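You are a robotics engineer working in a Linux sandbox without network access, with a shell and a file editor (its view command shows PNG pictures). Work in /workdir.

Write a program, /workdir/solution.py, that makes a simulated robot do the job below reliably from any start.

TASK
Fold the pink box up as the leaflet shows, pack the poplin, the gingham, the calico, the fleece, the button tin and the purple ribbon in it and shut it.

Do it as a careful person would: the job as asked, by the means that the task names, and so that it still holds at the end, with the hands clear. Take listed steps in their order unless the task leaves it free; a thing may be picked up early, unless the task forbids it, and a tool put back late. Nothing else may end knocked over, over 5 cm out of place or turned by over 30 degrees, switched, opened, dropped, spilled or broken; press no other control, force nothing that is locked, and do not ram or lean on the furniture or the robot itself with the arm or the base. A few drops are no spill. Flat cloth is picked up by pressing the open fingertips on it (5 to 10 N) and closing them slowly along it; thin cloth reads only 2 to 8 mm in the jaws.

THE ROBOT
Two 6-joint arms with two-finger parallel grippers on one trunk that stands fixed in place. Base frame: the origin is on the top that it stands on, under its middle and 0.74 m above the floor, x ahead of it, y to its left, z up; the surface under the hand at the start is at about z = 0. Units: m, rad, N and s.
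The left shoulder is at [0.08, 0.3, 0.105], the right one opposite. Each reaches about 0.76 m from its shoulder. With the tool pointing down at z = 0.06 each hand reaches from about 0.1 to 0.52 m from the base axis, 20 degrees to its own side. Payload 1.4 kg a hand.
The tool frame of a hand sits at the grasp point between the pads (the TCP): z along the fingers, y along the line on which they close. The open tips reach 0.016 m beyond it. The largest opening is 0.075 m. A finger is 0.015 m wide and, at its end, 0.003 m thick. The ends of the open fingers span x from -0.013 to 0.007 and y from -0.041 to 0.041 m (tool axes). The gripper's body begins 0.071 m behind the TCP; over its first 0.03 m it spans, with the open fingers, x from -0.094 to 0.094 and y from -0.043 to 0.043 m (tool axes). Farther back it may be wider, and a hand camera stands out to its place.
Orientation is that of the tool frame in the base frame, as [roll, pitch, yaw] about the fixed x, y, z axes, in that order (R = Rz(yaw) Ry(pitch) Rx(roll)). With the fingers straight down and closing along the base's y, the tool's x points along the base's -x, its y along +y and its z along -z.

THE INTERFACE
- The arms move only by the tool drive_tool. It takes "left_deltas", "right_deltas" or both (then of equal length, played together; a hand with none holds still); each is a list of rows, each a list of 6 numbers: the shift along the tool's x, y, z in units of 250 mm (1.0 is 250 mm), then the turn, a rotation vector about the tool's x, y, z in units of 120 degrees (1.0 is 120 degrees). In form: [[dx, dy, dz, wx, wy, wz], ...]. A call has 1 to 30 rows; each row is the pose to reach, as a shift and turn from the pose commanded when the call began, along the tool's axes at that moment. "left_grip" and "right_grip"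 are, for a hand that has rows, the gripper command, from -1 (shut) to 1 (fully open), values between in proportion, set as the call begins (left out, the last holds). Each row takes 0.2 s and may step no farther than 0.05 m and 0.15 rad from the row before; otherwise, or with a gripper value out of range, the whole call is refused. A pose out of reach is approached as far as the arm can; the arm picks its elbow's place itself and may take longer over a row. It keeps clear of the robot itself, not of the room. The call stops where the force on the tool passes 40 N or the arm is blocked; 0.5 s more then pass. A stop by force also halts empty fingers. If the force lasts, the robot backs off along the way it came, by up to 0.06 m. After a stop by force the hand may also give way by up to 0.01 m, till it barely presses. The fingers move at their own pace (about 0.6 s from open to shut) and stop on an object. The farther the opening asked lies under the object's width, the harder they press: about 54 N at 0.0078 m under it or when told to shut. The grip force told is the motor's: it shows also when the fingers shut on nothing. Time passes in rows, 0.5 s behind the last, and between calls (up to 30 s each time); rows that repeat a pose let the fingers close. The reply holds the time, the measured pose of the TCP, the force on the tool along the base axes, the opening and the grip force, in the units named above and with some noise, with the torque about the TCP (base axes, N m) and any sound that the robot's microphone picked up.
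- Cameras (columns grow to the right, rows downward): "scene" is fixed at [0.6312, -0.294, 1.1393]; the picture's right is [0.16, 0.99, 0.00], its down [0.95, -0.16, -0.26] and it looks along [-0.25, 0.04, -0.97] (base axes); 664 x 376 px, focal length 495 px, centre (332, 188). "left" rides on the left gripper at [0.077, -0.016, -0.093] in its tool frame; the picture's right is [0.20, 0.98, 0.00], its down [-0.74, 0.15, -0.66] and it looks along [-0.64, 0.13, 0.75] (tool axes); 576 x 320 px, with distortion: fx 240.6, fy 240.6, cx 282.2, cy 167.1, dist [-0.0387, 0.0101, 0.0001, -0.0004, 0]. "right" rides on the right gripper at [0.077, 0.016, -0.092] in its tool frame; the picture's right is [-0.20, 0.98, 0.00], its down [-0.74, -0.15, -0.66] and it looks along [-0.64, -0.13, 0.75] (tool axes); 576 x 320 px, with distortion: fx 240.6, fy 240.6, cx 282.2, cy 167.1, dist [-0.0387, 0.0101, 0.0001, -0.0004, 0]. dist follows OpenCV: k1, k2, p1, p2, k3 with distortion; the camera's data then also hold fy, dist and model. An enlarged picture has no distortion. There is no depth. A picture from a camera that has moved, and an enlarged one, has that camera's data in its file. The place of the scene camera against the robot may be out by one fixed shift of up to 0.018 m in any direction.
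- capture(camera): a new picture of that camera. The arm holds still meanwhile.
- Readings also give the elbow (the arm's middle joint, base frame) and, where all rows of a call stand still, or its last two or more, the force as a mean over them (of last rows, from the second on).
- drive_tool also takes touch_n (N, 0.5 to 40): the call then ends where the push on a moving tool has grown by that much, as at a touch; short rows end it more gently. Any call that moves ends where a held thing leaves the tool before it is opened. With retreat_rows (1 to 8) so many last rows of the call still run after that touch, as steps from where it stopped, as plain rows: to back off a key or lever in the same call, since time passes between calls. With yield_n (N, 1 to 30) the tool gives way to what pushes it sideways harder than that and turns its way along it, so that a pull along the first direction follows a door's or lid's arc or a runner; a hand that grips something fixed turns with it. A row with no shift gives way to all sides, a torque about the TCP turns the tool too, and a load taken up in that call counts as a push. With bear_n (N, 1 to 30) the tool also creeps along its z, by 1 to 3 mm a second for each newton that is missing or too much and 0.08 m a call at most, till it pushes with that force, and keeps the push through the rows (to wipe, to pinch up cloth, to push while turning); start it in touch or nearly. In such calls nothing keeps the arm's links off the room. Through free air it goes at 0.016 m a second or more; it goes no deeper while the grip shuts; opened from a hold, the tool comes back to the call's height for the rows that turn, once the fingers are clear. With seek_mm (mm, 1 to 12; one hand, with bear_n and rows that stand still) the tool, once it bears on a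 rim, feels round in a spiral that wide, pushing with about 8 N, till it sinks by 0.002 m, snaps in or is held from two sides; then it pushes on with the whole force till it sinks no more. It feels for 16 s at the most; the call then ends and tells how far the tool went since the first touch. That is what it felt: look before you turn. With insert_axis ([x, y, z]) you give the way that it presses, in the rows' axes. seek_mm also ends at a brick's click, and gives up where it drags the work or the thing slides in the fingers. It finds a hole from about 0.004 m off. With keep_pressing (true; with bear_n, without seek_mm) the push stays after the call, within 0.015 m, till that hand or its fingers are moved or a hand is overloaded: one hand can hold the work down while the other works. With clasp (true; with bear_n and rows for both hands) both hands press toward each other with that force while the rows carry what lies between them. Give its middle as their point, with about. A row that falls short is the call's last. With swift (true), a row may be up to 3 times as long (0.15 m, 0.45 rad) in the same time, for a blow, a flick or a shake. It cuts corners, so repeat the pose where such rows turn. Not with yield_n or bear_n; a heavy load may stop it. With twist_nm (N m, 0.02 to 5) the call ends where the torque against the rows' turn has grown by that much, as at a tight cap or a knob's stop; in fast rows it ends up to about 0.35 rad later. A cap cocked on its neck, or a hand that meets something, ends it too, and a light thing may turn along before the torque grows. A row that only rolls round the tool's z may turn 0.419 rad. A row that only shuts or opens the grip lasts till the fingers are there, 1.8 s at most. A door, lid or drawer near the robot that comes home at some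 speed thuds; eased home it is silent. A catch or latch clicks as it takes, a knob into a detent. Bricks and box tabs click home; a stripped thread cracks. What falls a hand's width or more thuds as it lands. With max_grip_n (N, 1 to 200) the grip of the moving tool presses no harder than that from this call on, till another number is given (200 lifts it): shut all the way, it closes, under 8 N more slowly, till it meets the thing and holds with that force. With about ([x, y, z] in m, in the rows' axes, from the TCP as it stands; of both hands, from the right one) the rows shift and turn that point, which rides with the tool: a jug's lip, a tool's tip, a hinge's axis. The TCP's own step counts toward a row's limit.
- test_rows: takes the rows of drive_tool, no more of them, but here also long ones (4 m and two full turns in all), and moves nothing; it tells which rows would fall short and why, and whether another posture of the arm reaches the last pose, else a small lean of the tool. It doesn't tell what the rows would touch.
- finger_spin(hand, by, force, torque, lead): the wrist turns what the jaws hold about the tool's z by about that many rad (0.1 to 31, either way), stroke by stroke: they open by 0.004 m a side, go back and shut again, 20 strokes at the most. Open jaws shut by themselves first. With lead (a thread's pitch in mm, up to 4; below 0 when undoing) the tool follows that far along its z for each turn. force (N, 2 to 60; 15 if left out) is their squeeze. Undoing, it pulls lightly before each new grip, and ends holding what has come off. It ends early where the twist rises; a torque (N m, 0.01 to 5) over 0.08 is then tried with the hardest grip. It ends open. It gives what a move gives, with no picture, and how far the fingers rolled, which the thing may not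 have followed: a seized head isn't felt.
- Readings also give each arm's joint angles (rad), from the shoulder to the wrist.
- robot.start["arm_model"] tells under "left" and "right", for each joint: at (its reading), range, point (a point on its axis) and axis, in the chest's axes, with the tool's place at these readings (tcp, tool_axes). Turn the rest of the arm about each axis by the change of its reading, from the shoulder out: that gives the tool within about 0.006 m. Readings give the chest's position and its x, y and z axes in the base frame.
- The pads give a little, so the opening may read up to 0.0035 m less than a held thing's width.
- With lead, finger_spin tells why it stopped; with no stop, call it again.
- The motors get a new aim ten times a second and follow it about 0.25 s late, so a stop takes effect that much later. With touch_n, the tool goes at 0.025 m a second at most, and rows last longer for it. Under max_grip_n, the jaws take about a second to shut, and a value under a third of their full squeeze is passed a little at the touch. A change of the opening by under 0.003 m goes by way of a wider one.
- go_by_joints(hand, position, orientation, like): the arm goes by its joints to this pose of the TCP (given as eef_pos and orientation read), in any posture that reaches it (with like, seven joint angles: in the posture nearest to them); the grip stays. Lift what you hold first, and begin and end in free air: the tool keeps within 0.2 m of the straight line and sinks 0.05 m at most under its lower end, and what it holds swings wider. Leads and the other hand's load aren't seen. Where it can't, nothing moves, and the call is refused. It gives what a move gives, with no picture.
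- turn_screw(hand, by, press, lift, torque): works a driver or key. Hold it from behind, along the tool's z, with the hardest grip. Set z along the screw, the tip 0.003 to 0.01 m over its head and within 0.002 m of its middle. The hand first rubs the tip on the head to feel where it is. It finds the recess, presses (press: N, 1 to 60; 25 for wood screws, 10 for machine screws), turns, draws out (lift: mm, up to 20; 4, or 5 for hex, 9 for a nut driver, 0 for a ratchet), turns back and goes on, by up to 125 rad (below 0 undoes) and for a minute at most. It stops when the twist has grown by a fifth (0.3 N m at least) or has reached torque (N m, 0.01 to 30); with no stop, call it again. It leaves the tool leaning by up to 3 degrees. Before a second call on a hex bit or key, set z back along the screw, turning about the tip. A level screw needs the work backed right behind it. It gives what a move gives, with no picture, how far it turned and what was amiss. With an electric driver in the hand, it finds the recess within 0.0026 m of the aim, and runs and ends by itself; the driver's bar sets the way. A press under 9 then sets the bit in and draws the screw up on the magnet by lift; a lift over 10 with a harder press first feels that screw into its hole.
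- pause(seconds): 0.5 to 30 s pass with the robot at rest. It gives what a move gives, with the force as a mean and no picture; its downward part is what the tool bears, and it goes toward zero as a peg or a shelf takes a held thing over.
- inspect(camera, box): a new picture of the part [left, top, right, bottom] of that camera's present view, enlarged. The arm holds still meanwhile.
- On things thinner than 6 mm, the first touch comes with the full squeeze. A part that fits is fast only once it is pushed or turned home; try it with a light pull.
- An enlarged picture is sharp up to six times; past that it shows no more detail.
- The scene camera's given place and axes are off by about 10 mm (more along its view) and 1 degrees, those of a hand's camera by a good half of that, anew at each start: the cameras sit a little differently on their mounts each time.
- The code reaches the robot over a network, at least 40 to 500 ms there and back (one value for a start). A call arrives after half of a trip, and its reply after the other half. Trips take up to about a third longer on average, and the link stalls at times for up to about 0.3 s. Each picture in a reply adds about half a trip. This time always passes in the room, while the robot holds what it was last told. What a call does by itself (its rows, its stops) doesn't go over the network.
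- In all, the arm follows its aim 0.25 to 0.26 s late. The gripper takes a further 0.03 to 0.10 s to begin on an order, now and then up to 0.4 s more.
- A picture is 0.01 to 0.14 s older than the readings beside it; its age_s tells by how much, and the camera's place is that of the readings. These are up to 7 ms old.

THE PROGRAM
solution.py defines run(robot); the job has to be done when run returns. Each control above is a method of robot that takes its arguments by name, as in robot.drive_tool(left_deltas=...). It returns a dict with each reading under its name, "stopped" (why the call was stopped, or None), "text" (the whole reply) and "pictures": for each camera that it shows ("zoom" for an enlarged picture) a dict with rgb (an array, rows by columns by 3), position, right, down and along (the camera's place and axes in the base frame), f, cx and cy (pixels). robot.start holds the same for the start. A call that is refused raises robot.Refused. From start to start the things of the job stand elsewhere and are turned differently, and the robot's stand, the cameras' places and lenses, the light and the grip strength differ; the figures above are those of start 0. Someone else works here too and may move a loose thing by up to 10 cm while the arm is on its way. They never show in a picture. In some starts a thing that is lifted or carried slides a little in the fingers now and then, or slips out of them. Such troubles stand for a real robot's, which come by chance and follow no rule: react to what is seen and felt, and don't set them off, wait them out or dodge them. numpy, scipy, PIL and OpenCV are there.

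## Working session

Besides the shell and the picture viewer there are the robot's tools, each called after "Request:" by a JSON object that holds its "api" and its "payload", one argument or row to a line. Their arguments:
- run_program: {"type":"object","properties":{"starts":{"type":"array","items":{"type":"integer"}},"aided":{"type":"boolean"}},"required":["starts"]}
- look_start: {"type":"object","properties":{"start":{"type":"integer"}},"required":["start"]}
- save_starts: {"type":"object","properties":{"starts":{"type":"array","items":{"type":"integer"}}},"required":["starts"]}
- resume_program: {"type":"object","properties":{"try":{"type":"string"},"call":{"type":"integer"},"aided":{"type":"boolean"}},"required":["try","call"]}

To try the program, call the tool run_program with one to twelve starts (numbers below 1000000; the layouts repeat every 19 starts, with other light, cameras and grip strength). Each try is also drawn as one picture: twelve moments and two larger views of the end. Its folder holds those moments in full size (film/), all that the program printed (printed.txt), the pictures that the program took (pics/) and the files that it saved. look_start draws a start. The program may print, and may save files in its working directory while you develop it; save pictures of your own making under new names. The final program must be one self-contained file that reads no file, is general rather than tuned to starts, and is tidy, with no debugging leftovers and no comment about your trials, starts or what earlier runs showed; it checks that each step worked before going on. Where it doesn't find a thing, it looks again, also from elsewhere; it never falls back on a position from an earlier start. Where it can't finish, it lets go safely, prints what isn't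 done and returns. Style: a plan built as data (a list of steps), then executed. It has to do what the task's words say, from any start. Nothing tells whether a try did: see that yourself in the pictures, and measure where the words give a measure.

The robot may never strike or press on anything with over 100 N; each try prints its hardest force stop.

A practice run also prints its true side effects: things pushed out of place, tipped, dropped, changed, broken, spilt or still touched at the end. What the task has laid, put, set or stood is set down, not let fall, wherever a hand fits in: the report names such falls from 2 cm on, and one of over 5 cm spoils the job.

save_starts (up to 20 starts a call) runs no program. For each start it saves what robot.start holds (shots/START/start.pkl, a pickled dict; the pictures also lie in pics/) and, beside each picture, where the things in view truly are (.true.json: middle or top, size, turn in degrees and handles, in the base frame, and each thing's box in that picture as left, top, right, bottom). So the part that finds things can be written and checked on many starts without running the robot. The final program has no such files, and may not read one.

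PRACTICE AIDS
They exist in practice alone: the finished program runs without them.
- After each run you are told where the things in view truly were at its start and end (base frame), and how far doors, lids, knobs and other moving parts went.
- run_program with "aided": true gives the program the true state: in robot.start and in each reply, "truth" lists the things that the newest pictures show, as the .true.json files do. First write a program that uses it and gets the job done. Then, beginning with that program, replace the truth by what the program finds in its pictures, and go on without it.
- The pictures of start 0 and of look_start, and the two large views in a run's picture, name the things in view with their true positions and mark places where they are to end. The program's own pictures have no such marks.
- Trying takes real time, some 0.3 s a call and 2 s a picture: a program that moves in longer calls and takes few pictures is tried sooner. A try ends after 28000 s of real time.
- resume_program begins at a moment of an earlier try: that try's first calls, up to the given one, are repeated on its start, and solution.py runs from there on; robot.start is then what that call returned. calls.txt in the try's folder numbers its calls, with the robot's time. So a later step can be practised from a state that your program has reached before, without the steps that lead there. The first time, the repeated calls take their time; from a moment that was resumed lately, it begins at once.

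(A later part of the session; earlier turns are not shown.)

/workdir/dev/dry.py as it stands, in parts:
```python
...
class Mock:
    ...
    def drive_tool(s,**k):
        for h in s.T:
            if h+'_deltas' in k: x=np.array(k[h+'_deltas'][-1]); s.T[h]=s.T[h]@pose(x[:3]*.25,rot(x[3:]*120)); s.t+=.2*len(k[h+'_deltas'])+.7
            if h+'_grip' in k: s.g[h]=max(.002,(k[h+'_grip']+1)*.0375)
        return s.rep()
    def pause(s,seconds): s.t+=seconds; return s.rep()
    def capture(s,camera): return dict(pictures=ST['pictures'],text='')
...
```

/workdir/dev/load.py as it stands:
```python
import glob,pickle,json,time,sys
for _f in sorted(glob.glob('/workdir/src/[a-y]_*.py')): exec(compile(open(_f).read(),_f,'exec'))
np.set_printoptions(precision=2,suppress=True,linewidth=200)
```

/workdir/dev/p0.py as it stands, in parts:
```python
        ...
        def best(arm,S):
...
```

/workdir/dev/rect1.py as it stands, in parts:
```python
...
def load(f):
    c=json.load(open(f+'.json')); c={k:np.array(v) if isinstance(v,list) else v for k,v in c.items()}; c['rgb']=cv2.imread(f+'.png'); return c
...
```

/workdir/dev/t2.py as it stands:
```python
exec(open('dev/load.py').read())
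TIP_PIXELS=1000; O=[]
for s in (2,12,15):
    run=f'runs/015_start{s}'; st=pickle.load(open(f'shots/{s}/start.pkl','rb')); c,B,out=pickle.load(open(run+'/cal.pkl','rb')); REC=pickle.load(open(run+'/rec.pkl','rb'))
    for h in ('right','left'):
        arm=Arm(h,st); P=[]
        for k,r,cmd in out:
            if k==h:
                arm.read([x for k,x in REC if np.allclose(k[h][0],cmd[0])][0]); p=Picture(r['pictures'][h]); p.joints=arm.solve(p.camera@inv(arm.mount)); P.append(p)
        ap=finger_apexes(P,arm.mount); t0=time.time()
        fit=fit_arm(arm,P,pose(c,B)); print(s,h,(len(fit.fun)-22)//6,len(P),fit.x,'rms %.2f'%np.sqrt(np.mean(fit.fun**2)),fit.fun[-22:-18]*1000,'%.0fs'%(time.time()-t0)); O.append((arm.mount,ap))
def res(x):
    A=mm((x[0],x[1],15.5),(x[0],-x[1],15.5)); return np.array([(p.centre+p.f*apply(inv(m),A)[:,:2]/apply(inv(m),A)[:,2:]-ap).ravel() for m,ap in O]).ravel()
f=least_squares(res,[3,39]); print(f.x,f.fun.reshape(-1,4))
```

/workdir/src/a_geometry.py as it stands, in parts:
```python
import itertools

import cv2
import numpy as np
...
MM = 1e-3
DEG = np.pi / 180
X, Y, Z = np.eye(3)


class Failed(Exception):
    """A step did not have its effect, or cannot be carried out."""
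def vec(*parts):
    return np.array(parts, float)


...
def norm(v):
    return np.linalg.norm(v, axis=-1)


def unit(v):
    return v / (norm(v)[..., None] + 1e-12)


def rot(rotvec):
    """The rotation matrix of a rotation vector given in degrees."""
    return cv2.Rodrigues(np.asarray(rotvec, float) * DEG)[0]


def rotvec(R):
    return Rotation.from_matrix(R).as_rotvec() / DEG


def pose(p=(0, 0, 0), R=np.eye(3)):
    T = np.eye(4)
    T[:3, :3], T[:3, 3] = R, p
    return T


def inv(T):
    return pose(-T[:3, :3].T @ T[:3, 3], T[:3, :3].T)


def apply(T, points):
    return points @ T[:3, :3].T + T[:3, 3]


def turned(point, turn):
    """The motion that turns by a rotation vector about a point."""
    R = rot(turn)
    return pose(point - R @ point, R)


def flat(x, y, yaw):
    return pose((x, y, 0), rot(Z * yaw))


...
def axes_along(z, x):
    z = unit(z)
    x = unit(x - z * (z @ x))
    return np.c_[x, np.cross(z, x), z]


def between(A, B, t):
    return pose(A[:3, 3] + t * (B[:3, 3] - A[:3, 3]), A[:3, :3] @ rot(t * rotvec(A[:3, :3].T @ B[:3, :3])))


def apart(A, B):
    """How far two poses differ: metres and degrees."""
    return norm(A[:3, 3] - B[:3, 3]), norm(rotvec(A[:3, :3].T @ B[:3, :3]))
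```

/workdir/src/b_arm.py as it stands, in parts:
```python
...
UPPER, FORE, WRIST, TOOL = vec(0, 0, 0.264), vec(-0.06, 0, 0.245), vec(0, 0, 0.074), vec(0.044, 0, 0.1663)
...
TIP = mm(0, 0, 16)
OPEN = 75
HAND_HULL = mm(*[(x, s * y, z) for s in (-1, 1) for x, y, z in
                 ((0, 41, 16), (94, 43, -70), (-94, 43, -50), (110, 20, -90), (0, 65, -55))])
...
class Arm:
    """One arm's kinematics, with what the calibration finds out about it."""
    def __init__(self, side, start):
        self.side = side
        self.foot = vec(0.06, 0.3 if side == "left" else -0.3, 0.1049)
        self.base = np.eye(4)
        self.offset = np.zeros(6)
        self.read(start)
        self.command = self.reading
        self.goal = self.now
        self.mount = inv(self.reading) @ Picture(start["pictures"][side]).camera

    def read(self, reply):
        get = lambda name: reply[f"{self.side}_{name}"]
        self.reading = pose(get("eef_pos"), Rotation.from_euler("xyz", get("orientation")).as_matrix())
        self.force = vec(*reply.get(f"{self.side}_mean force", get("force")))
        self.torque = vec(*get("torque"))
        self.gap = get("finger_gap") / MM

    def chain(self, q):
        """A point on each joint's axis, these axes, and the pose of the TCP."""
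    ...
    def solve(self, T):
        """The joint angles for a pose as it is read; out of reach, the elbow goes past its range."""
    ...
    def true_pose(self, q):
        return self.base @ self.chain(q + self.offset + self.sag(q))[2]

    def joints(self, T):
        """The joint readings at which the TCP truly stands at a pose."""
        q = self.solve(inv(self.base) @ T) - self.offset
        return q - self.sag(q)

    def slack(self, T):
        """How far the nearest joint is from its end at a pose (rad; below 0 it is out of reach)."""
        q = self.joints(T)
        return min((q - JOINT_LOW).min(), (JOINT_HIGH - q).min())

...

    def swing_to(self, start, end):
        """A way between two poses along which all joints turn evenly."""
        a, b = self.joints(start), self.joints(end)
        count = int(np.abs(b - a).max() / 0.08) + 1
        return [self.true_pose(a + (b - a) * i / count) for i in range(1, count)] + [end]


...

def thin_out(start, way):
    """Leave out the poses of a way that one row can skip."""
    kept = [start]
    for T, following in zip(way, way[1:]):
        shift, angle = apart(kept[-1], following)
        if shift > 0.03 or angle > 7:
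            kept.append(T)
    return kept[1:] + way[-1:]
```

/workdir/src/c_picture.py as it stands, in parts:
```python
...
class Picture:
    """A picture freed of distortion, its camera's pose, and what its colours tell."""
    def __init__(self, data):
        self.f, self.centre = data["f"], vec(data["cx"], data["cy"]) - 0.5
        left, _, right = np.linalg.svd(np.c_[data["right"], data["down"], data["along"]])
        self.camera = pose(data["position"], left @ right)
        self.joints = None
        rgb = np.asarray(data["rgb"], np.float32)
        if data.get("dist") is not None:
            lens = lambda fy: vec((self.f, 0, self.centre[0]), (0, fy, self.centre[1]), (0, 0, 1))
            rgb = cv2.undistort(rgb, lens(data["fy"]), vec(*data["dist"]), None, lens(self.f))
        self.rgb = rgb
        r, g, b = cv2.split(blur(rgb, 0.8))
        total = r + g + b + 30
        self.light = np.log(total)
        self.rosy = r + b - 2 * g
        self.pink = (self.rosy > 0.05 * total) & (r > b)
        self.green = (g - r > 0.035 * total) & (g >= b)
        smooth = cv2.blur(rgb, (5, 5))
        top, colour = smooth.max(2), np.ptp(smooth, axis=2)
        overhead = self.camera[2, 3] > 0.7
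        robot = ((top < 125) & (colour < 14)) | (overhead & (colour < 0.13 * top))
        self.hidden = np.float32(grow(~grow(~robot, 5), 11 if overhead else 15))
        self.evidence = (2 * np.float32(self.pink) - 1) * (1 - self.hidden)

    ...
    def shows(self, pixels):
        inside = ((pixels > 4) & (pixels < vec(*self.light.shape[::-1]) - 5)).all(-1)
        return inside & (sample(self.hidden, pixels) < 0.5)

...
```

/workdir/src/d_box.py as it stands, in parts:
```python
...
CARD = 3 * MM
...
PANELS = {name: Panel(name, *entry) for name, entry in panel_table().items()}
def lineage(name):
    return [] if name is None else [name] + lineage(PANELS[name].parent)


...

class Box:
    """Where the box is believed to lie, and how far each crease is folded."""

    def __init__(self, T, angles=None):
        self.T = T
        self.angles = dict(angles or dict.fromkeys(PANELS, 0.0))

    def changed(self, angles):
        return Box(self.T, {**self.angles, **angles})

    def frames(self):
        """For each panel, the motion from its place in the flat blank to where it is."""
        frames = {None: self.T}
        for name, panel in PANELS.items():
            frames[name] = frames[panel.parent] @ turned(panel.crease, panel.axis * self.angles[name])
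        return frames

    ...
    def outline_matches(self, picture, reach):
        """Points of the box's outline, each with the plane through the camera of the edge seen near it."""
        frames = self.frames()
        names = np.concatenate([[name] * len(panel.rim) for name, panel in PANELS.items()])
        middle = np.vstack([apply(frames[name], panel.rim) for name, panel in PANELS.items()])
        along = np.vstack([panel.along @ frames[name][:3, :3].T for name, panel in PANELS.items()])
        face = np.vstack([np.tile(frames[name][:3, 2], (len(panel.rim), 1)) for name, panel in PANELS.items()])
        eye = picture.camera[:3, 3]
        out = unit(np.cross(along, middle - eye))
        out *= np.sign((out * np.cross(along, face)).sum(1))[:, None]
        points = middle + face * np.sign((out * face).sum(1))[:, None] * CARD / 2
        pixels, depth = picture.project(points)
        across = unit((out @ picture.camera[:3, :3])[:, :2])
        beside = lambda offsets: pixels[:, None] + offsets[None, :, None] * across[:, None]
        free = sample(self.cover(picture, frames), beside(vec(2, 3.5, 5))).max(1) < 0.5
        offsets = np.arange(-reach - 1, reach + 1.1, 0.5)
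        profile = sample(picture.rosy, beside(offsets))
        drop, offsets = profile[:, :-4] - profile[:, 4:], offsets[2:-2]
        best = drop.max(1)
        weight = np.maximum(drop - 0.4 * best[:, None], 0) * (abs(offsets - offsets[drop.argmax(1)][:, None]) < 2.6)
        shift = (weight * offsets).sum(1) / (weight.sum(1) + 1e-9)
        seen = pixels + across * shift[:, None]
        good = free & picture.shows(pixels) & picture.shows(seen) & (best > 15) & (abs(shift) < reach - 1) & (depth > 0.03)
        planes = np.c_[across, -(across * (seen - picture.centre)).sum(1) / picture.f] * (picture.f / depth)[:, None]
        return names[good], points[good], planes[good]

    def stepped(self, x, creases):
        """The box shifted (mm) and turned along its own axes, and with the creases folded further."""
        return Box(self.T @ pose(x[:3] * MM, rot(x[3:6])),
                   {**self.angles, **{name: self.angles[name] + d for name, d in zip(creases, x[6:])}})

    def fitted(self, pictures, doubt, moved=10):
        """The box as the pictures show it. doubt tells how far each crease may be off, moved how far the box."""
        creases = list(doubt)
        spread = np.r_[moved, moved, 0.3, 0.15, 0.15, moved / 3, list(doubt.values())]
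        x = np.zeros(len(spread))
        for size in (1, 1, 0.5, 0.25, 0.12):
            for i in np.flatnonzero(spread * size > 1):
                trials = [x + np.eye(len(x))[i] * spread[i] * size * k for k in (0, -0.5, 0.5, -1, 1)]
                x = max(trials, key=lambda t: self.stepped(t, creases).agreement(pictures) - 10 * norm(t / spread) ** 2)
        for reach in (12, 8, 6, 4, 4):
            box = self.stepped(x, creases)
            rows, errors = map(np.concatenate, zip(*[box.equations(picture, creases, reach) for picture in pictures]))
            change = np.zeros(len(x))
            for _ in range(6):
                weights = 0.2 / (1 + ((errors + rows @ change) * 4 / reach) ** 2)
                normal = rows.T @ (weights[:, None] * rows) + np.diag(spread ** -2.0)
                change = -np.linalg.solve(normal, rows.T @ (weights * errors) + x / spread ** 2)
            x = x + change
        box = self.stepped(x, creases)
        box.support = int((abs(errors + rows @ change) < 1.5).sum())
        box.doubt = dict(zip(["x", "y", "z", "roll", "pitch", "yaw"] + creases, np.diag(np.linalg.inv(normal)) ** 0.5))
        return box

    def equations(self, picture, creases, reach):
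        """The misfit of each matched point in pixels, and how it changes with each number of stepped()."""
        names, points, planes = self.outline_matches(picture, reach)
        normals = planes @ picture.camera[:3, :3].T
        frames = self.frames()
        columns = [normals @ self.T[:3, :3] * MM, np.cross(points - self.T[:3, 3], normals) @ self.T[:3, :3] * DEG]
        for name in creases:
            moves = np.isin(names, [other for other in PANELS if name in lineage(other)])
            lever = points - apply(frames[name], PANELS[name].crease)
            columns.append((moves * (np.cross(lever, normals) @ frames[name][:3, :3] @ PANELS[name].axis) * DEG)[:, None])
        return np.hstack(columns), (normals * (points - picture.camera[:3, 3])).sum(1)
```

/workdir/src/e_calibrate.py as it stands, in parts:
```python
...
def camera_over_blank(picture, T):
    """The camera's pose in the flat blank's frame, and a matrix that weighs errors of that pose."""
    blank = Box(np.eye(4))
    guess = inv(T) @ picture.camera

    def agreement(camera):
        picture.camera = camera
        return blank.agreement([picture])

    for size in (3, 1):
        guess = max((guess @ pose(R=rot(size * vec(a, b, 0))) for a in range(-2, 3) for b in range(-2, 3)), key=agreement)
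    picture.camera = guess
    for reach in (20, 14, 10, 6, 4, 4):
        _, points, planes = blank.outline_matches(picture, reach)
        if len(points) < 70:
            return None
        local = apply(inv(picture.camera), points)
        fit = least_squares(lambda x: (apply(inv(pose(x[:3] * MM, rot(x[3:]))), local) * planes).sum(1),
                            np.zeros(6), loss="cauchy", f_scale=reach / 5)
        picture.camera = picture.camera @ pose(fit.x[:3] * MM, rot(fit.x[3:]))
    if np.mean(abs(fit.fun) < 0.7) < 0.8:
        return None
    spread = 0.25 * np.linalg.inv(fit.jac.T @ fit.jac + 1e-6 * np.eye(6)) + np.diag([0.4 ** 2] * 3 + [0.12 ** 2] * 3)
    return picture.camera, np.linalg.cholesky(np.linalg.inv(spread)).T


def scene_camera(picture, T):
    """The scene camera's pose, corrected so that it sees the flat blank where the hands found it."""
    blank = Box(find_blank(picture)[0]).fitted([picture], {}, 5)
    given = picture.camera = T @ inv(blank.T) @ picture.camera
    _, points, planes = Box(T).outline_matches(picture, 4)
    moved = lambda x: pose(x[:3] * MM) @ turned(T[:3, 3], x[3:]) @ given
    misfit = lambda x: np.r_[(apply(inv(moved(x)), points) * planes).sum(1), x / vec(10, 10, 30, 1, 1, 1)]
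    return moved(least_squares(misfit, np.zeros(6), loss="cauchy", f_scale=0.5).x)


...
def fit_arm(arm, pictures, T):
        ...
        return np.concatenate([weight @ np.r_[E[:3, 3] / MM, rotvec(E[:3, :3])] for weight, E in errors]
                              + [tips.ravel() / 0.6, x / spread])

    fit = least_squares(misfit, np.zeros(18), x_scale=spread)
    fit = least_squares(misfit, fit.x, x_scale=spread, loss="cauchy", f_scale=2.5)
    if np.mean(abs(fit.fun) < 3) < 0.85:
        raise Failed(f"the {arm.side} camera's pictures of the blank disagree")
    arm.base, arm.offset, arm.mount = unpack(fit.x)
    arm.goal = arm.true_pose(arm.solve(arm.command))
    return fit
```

View /workdir/pics/a.png

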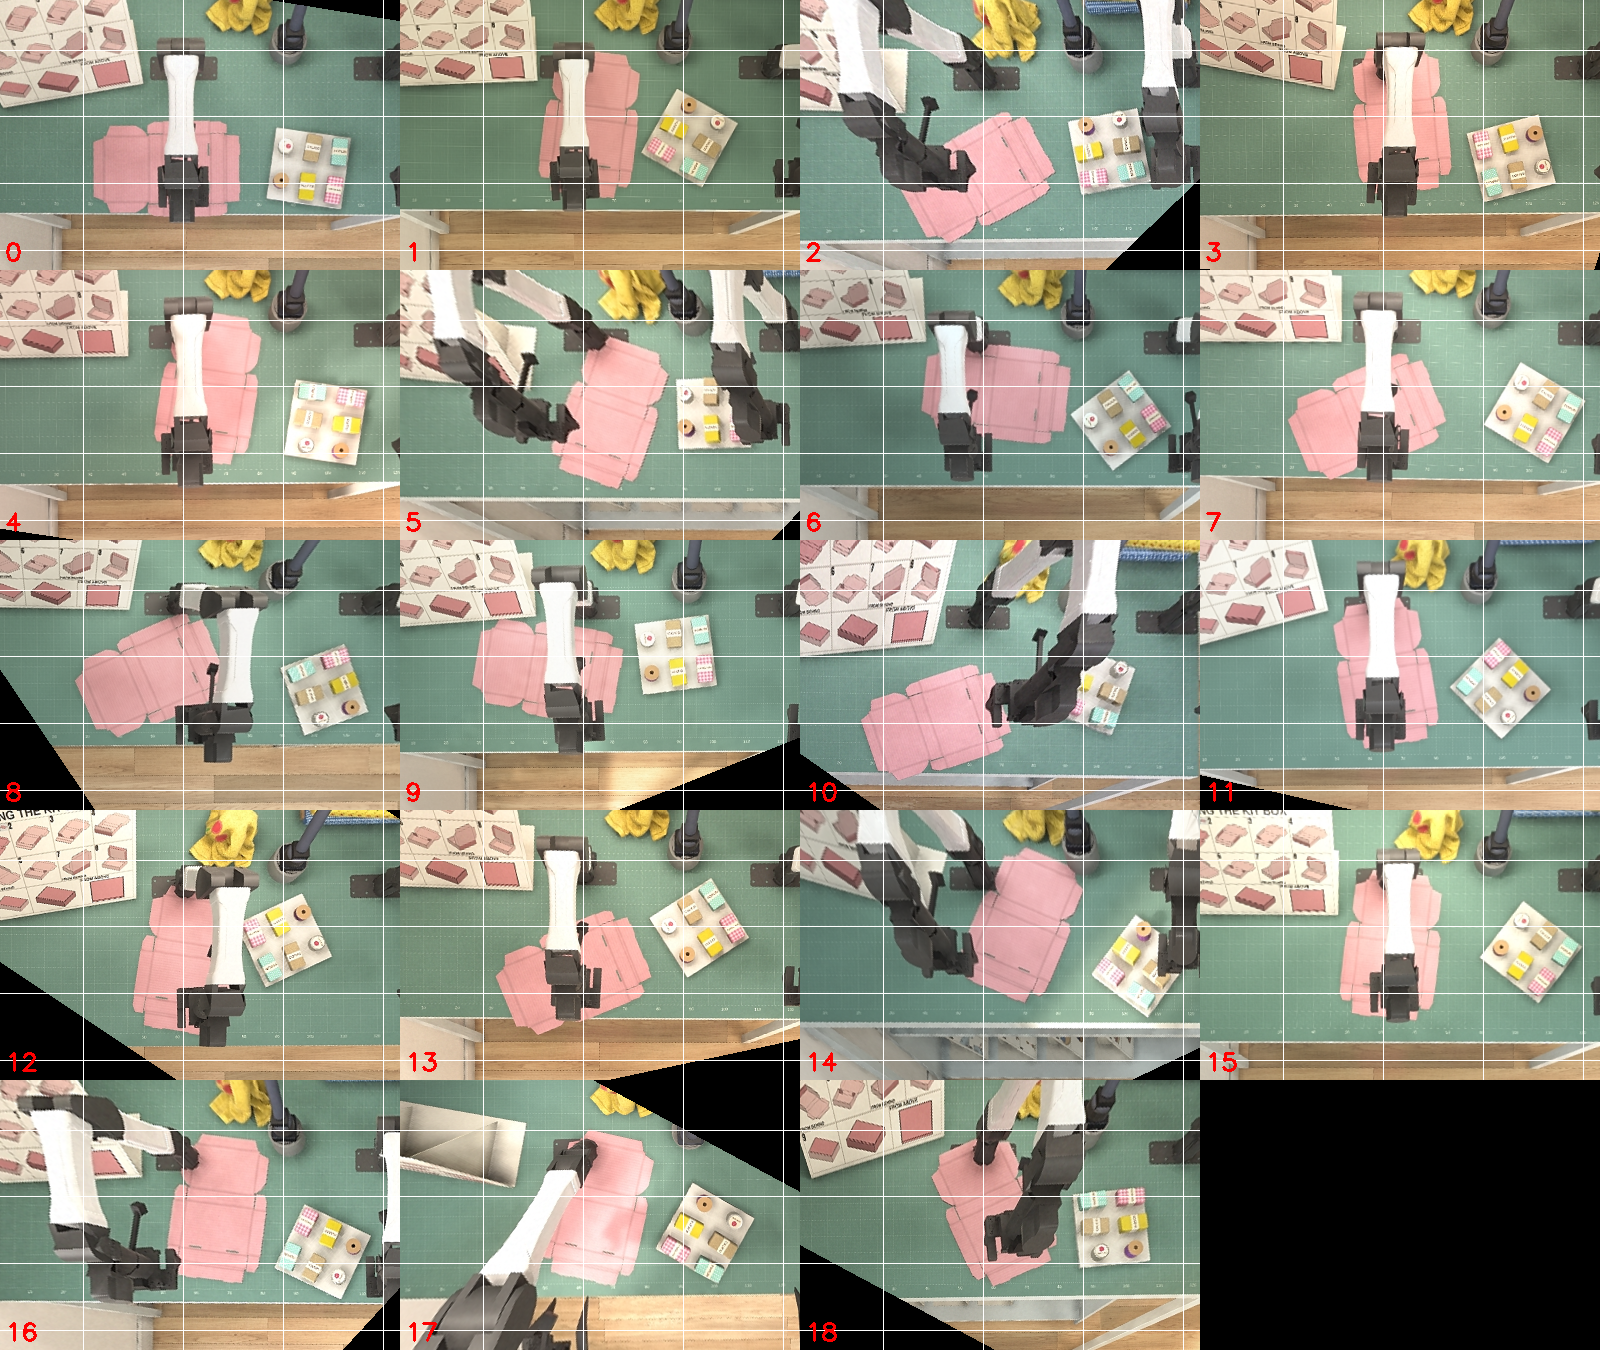

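```bash
cd /workdir && mkdir -p old && cp -r src old/src1 && cp dev/harness.py old/harness1.py && mv dev/[exyzpq][0-9].py dev/cal[0-9].py old/ && python3 - <<'EOF'
import re
p='src/a_geometry.py'; s=open(p).read()
s=s.replace("import itertools\n","import itertools\nfrom dataclasses import dataclass\n")
s=s.replace('''def apart(A, B):''','''def raised(T, height):
    return pose(Z * height * MM) @ T


def apart(A, B):''')
s=s.replace("X, Y, Z = np.eye(3)\n","X, Y, Z = np.eye(3)\nLEVEL = X + Y\n")
open(p,'w').write(s)

p='src/b_arm.py'; s=open(p).read()
s=s.replace('''        self.offset = np.zeros(6)
        self.read(start)''','''        self.offset = np.zeros(6)
        self.bias = np.zeros(6)
        self.read(start)''')
s=s.replace('''        self.torque = vec(*get("torque"))\n''','')
i=s.index('    def swing_to'); 
s=s[:i]+'''    def lag(self, T):
        """From where the fingertips would be at a pose to where they are (mm)."""
        return (apply(self.now, TIP) - apply(T, TIP)) / MM

    def facing(self, point, lean=0, spin=0):
        """The hand's orientation over a point: down, but for a lean away from the shoulder."""
        out = unit((point - self.foot) * LEVEL)
        return axes_along(out * np.tan(lean * DEG) - Z, -out) @ rot(Z * spin)

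    def within_reach(self, T):
        """The pose, leant outward about the fingertips as far as the arm needs it."""
        across = unit(np.cross(apply(T, -TOOL) - self.foot, Z))
        leant = (turned(apply(T, TIP), across * lean) @ T for lean in range(0, 70, 2))
        return next((P for P in leant if self.slack(P) > 0.04), T)

    def swing_to(self, start, end):
        """A way between two poses along which all joints turn evenly."""
        a, b = self.joints(start), self.joints(end)
        count = int(np.abs(b - a).max() / 0.08) + 1
        return [self.true_pose(a + (b - a) * i / count) for i in range(1, count)] + [end]


class Body:
    """Moves the hands along true poses, and takes pictures."""

    def __init__(self, robot):
        self.robot = robot
        self.left, self.right = self.arms = Arm("left", robot.start), Arm("right", robot.start)
        self.clicks = 0
        self.scene_camera = Picture(robot.start["pictures"]["scene"]).camera

    def read(self, reply):
        for arm in self.arms:
            arm.read(reply)
        self.clicks += reply["text"].count("click")

    def wait(self, seconds):
        self.read(self.robot.pause(seconds=seconds))

    def move(self, arm, way, gap=None, **options):
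        if gap is not None:
            options[f"{arm.side}_grip"] = float(2 * gap / OPEN - 1)
        self.move_together([arm], [[T] for T in way], **options)

    def move_together(self, arms, way, step=40, turn=7.5, rest=0, **options):
        """The way lists a pose for each of the arms; a row takes at most step mm and turn degrees."""
        rows, last = [], [arm.goal for arm in arms]
        for poses in way:
            shift, angle = np.max([apart(A, B) for A, B in zip(last, poses)], 0)
            count = int(max(shift / (step * MM), angle / turn) * 0.999) + 1
            rows += [[between(A, B, (i + 1) / count) for A, B in zip(last, poses)] for i in range(count)]
            last = poses
        rows += [last] * rest
        for arm, poses in zip(arms, zip(*rows)):
            if min(arm.slack(T) for T in poses) < min(0, arm.slack(arm.goal)) - 0.02:
                raise Failed(f"a place is out of the {arm.side} arm's reach")
        for first in range(0, len(rows), 30):
            aims = []
            for arm, poses in zip(arms, zip(*rows[first:first + 30])):
                commands = [arm.chain(arm.joints(T) + arm.bias)[2] for T in poses]
                deltas = [inv(arm.command) @ T for T in commands]
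                options[f"{arm.side}_deltas"] = [np.r_[T[:3, 3] / 0.25, rotvec(T[:3, :3]) / 120].tolist() for T in deltas]
                aims.append((commands[-1], poses[-1]))
            reply = self.robot.drive_tool(**options)
            self.read(reply)
            for arm, aim in zip(arms, aims):
                arm.command, arm.goal = aim
            if reply["stopped"] or "out of reach" in reply["text"]:
                for arm in self.arms if reply["stopped"] else arms:
                    arm.command, arm.goal, arm.bias = arm.reading, arm.now, np.zeros(6)
                raise Failed(f"a move was cut short ({reply['stopped'] or 'out of reach'})")

    def settle(self, arm, T, tolerance=1.5):
        """Make up for the joints' friction till the fingertips are within so many mm of a pose."""
        for _ in range(3):
            if norm(arm.lag(T)) > tolerance:
                arm.bias = np.clip(arm.bias + 0.7 * (arm.joints(T) - arm.joints(arm.now)), -0.06, 0.06)
                self.move(arm, [], rest=1)

    def relax(self, arm):
        if arm.bias.any():
            arm.goal, arm.bias = arm.true_pose(arm.joints(arm.goal) + arm.bias), np.zeros(6)

    def grip(self, arm, gap, **options):
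        self.move(arm, [], gap=gap, rest=5, **options)

    def travel(self, arm, T, above, **options):
        """Go to a pose through the free air, the whole hand staying so many mm above the table."""
        self.relax(arm)
        lifted = lambda P: arm.within_reach(raised(P, max(0, above - apply(P, HAND_HULL)[:, 2].min() / MM)))
        start, end = lifted(arm.goal), lifted(T)
        way = arm.swing_to(arm.goal, start) + [lifted(P) for P in arm.swing_to(start, end)] + arm.swing_to(end, T)
        self.move(arm, thin_out(arm.goal, way), **options)

    def picture(self, arm=None):
        name = arm.side if arm else "scene"
        if arm:
            self.wait(0.5)
        picture = Picture(self.robot.capture(camera=name)["pictures"][name])
        if arm:
            picture.joints = arm.solve(arm.reading)
        picture.camera = arm.now @ arm.mount if arm else self.scene_camera
        return picture


'''+s[s.index('def thin_out'):]
open(p,'w').write(s)

p='src/d_box.py'; s=open(p).read()
s=s.replace('''    def frames(self):''','''    def at(self, T):
        return Box(T, self.angles)

    def tipped(self, crease, angle):
        """The whole box turned about the line of a crease, so that the floor rises from it."""
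        return self.at(self.T @ turned(PANELS[crease].crease, -PANELS[crease].axis * angle))

    @property
    def lid_angle(self):
        return self.angles["back wall"] + self.angles["lid"]

    def rim(self):
        frames = self.frames()
        return np.vstack([apply(frames[name], panel.rim) for name, panel in PANELS.items()])

    def frames(self):''')
s=s.replace('''        middle = np.vstack([apply(frames[name], panel.rim) for name, panel in PANELS.items()])
''','''        middle = self.rim()
''')
s=s.replace("points = middle + face * np.sign((out * face).sum(1))[:, None] * CARD / 2","points = middle + face * np.sign(((eye - middle) * face).sum(1))[:, None] * CARD / 2")
s=s.replace('''        good = free & picture.shows(pixels) & picture.shows(seen) & (best > 15) & (abs(shift) < reach - 1) & (depth > 0.03)
''','''        due = free & picture.shows(pixels) & (depth > 0.03)
        good = due & picture.shows(seen) & (best > 15) & (abs(shift) < reach - 1)
''')
s=s.replace("return names[good], points[good], planes[good]","return Matches(names[good], points[good], planes[good], int(due.sum()))")
s=s.replace('''class Box:
''','''@dataclass
class Matches:
    """Points of the box's outline, each with the plane through the camera of the edge seen near it."""
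    panels: np.ndarray
    points: np.ndarray
    planes: np.ndarray
    due: int


class Box:
''')
s=s.replace('''        """Points of the box's outline, each with the plane through the camera of the edge seen near it."""
        frames''','''        """Look for the box's outline within so many pixels of where it should be."""
        frames''')
i=s.index('        for reach in (12, 8, 6, 4, 4):')
s=s[:i]+'''        for reach in (12, 8, 6, 4, 4):
            box = self.stepped(x, creases)
            matches = [box.outline_matches(picture, reach) for picture in pictures]
            rows, errors = map(np.concatenate, zip(*[box.equations(*pair, creases) for pair in zip(pictures, matches)]))
            change = np.zeros(len(x))
            for _ in range(6):
                weights = 0.2 / (1 + ((errors + rows @ change) * 4 / reach) ** 2)
                normal = rows.T @ (weights[:, None] * rows) + np.diag(spread ** -2.0)
                change = -np.linalg.solve(normal, rows.T @ (weights * errors) + x / spread ** 2)
            x = x + change
        share = (abs(errors + rows @ change) < 2).sum() / (20 + sum(found.due for found in matches))
        return self.stepped(x, creases), share

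    def searched(self, pictures):
        """The box at the place within 0.14 m at which it covers the pink in the pictures best."""
        box = self
        for shift, turn, count in ((28, 15, 5), (10, 5, 2)):
            steps = range(-count, count + 1)
            box = max((box.at(box.T @ flat(a * shift * MM, b * shift * MM, c * turn))
                       for a in steps for b in steps for c in steps[1:-1]), key=lambda b: b.agreement(pictures))
        return box

    def equations(self, picture, found, creases):
        """The misfit of each matched point in pixels, and how it changes with each number of stepped()."""
        points, normals = found.points, found.planes @ picture.camera[:3, :3].T
        frames = self.frames()
        columns = [normals @ self.T[:3, :2] * MM, np.cross(points - self.T[:3, 3], normals)[:, 2:] * DEG]
        for name in creases:
            moves = np.isin(found.panels, [other for other in PANELS if name in lineage(other)])
            lever = points - apply(frames[name], PANELS[name].crease)
            columns.append((moves * (np.cross(lever, normals) @ frames[name][:3, :3] @ PANELS[name].axis) * DEG)[:, None])
        return np.hstack(columns), (normals * (points - picture.camera[:3, 3])).sum(1)


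'''
s=s.replace('''        return Box(self.T @ pose(x[:3] * MM, rot(x[3:6])),
                   {**self.angles, **{name: self.angles[name] + d for name, d in zip(creases, x[6:])}})''','''        return Box(self.T @ flat(x[0] * MM, x[1] * MM, x[2]),
                   {**self.angles, **{name: self.angles[name] + d for name, d in zip(creases, x[3:])}})''')
s=s.replace("np.r_[moved, moved, 0.3, 0.15, 0.15, moved / 3, list(doubt.values())]","np.r_[moved, moved, moved / 3, list(doubt.values())]")
s=s.replace('''    def fitted(self, pictures, doubt, moved=10):
        """The box as the pictures show it. doubt tells how far each crease may be off, moved how far the box."""''','''    def fitted(self, pictures, doubt, moved):
        """The box as the pictures show it, and the share of its outline that they confirm.

        doubt tells by how many degrees each crease may be off, moved by how many mm the whole box.
        """''')
open(p,'w').write(s)

p='src/e_calibrate.py'; s=open(p).read()
s=s.replace('''        _, points, planes = blank.outline_matches(picture, reach)
        if len(points) < 70:
            return None
        local = apply(inv(picture.camera), points)
        fit = least_squares(lambda x: (apply(inv(pose(x[:3] * MM, rot(x[3:]))), local) * planes).sum(1),''','''        found = blank.outline_matches(picture, reach)
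        if len(found.points) < 70:
            return None
        local = apply(inv(picture.camera), found.points)
        fit = least_squares(lambda x: (apply(inv(pose(x[:3] * MM, rot(x[3:]))), local) * found.planes).sum(1),''')
s=s.replace(".fitted([picture], {}, 5)",".fitted([picture], {}, 5)[0]")
s=s.replace("    _, points, planes = Box(T).outline_matches(picture, 4)\n","    found = Box(T).outline_matches(picture, 4)\n").replace("(apply(inv(moved(x)), points) * planes)","(apply(inv(moved(x)), found.points) * found.planes)")
s=s.replace('''    arm.goal = arm.true_pose(arm.solve(arm.command))
    return fit''','''    arm.goal = arm.true_pose(arm.solve(arm.command))
    for picture in pictures:
        picture.camera = arm.true_pose(picture.joints) @ arm.mount
    return fit''')
open(p,'w').write(s)
EOF
sed -i '/^def res/,$d' dev/t2.py; python3 dev/t2.py; sed 's#src/#old/src1/#' dev/load.py > /tmp/load_old.py; sed 's#dev/load.py#/tmp/load_old.py#' dev/t2.py > /tmp/t2.py; python3 /tmp/t2.py; grep -h NOTE runs/034*/log.txt | head -3; grep -h "NOTE\|STOP" runs/0[3-6]*/log.txt | cut -c1-220 | sort -u -k3,8 | head
```

```text
2 right 44 44 [ 7.36  3.15  4.09  0.09 -1.1   1.    0.    0.37  0.31  0.73  2.18  1.51 -1.25 -0.26  2.69  0.74  0.27 -0.51] rms 0.95 [-2669.57  1096.23 -1963.82 -1519.08] 7s
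2 left 26 26 [ 5.25  4.51 -3.89  0.61 -0.69  0.95  0.   -0.53 -0.37  0.04  2.15 -0.44 -1.69  1.4   2.32 -0.23 -0.76 -0.27] rms 0.92 [ 2268.67  -688.13  -467.72 -1128.26] 4s
12 right 40 44 [10.27 -5.25  2.69 -0.14 -1.38 -0.25 -0.    0.41  0.18  1.76 -2.7  -2.51  3.72  5.86 -6.86  0.17 -0.32 -0.68] rms 1.00 [  54.15 -705.36 1485.59  799.78] 7s
12 left 23 26 [ 12.22  -1.22  -3.59   0.8   -1.44   0.59   0.     0.3   -0.45   2.46   0.06   3.42   7.65  -0.24 -10.83   0.12   0.24  -0.64] rms 1.87 [-1008.14   414.11 -2862.93 -1880.56] 4s
15 right 42 44 [ 7.04  6.25 -1.02  0.07 -0.33  0.77  0.   -0.65  0.36  1.16  1.65 -1.88  2.95 -1.86 -9.16  0.31 -0.37  0.03] rms 1.66 [  54.96   11.97 2122.68  560.67] 8s
15 left 21 26 [18.29 -2.33 -8.24  0.23 -0.35  0.73  0.   -0.47 -0.69  4.76 -0.8  -1.66  0.89  0.43 -7.45  0.34  0.27 -0.03] rms 1.53 [ 323.58 -654.36 -136.9  -379.01] 4s
2 right 44 44 [ 7.43  3.67  3.07  0.11 -1.21  0.98  0.    0.67  0.06  0.84  2.22  1.32 -0.73  0.22  1.62  0.69  0.18 -0.42] rms 1.08 [-4397.28   463.25 -1291.31 -2078.53] 7s
2 left 26 26 [ 4.14  5.14  1.69  0.1  -0.62  1.01  0.    0.18 -0.33 -0.36  1.97 -0.6  -0.49  1.56  1.78 -0.34 -0.94 -0.05] rms 0.91 [1265.89 -130.37  460.59  993.86] 4s
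12 right 42 44 [10.44 -5.25  2.05 -0.14 -1.58 -0.28 -0.    0.8  -0.1   1.9  -2.7  -2.42  4.55  5.81 -7.59  0.07 -0.24 -0.78] rms 1.10 [-534.07 -280.34 2425.83  473.71] 8s
12 left 25 26 [ 11.45  -1.68  -2.02   0.19  -1.22   0.49   0.     0.41  -0.34   2.41  -0.22   3.47   8.65  -0.96 -12.23  -0.     0.31  -0.56] rms 1.39 [-1472.03  -405.14  -630.76 -1941.89] 4s
15 right 43 44 [ 6.76  6.38 -0.8   0.1  -0.53  0.73  0.   -0.15  0.11  1.18  1.68 -1.83  3.55 -1.89 -9.37  0.22 -0.31 -0.05] rms 1.68 [-318.25  802.99 2489.56  785.37] 7s
15 left 26 26 [18.66  0.95 -4.65 -0.04 -0.48  0.63  0.   -0.34 -0.    4.07 -0.62 -1.31  1.23  0.02 -7.23  0.31  0.59 -0.35] rms 1.33 [ -981.87  1169.04 -1010.62   148.81] 4s
NOTE 292 heard: click, click
NOTE 292 heard: click, click
NOTE 509 left hand out of reach, approached as far as the arm can: row 2 (row 2: the arm would meet the other arm; short by 0.01 m and 0.0 rad)
NOTE 439 right hand out of reach, approached as far as the arm can: row 4 (row 4: the arm would meet the robot's body; short by 0.002 m and 0.087 rad)
STOP 547 stopped in row 2 (right hand): the force on the tool passed its limit at 42 N (the readings are from after the stop); the commanded pose is now the me
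STOP 283 stopped in row 3 (right hand): the held thing left the tool; the commanded pose is now the measured one
STOP 552 stopped in row 4 (right hand): the force on the tool passed its limit at 51 N (the readings are from after the stop); the commanded pose is now the me
STOP 238 stopped in row 5 (right hand): the force on the tool passed its limit at 40 N (the readings are from after the stop); the commanded pose is now the me
```

```bash
cd /workdir && python3 - <<'EOF'
import pickle,cv2,numpy as np
ims=[]
for s,ks in ((15,(50,60)),(2,(50,60))):
    c,B,out=pickle.load(open(f'runs/015_start{s}/cal.pkl','rb'))
    for k in ks:
        h,r,_=out[k]; ims.append(cv2.resize(np.asarray(r['pictures'][h]['rgb'])[:200,100:480,::-1],None,fx=2,fy=2,interpolation=cv2.INTER_CUBIC))
cv2.imwrite('pics/a.png',np.vstack([np.hstack(ims[:2]),np.hstack(ims[2:])]))
EOF
```

```text
(no output)
```

View /workdir/pics/a.png

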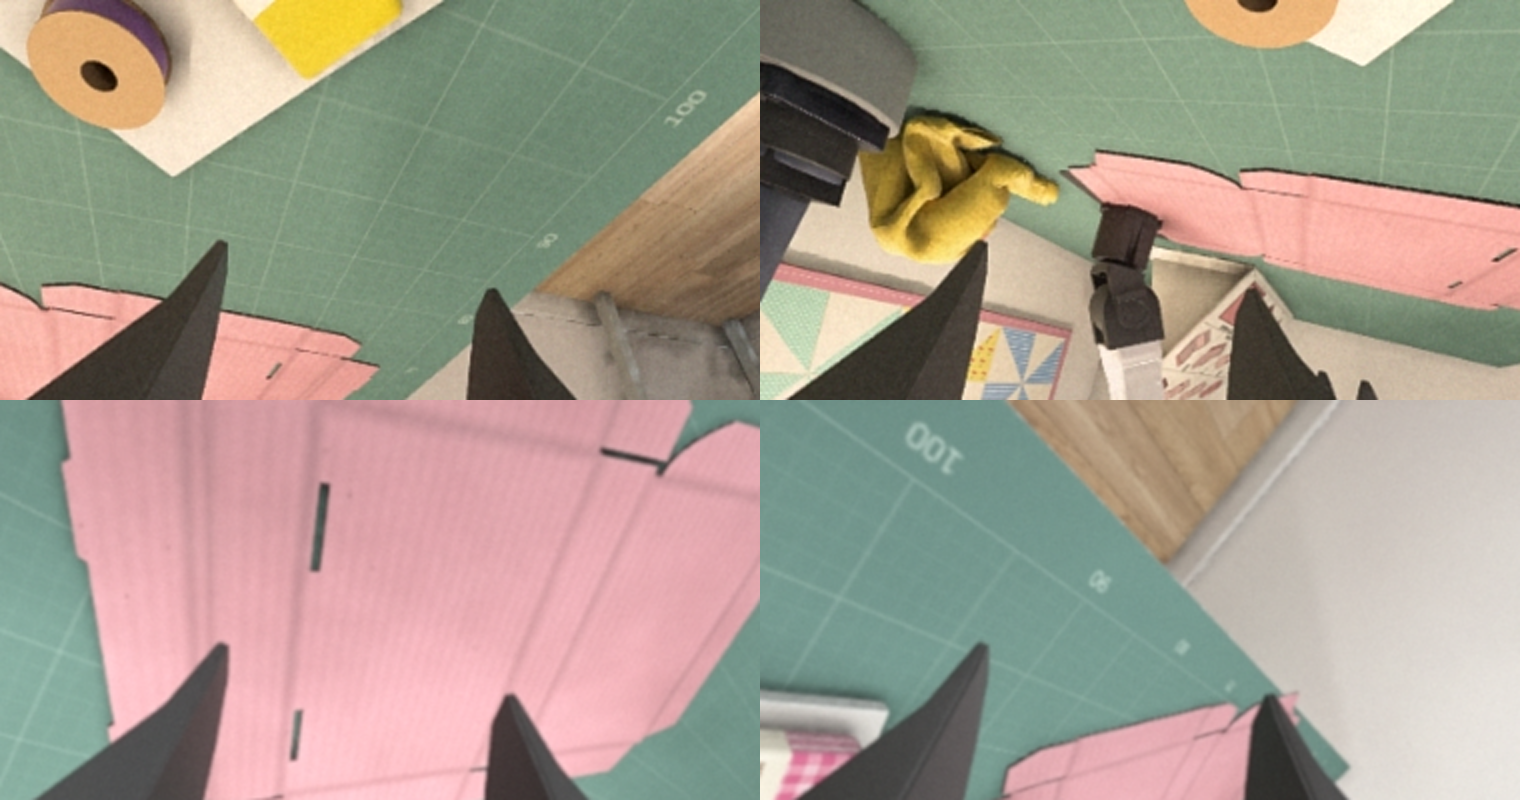

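```bash
cd /workdir && sed -i 's/self.rosy = r + b - 2 \* g/self.rosy = np.maximum(r + b - 2 * g, 0)/' src/c_picture.py && python3 dev/t2.py | cut -c1-150
```

```text
2 right 44 44 [ 7.73  3.42  4.18  0.2  -1.24  0.84  0.    0.66  0.03  0.91  2.2   1.14 -0.32  0.7   1.66  0.64  0.08 -0.37] rms 1.05 [-5240.89  1372.8
2 left 26 26 [ 4.7   6.03  3.04  0.08 -0.52  0.98  0.    0.19 -0.36 -0.35  2.04 -0.56 -0.31  1.5   1.55 -0.36 -0.92 -0.05] rms 0.98 [ 924.07 -260.26  
12 right 40 44 [10.21 -5.33  5.19 -0.11 -1.7  -0.3  -0.    0.92  0.08  1.65 -2.75 -2.44  5.31  5.78 -7.79 -0.   -0.22 -0.77] rms 1.18 [-639.47  800.72
12 left 23 26 [ 11.25  -0.61   1.22  -0.01  -1.06   0.58   0.     0.36  -0.25   2.32  -0.43   3.3    9.22  -0.86 -11.35  -0.13   0.15  -0.32] rms 1.66
15 right 42 44 [ 6.2   6.04  0.99  0.08 -0.67  0.8   0.   -0.03 -0.08  1.27  1.62 -1.62  4.66 -2.05 -9.31  0.11 -0.22 -0.13] rms 1.32 [-337.14 3074.4 
15 left 24 26 [17.82  1.82 -2.65 -0.21 -0.56  0.68  0.   -0.04 -0.5   4.32 -0.85 -1.36  1.35  0.51 -7.09  0.23  0.36 -0.35] rms 7.06 [-629.57  834.61 
```

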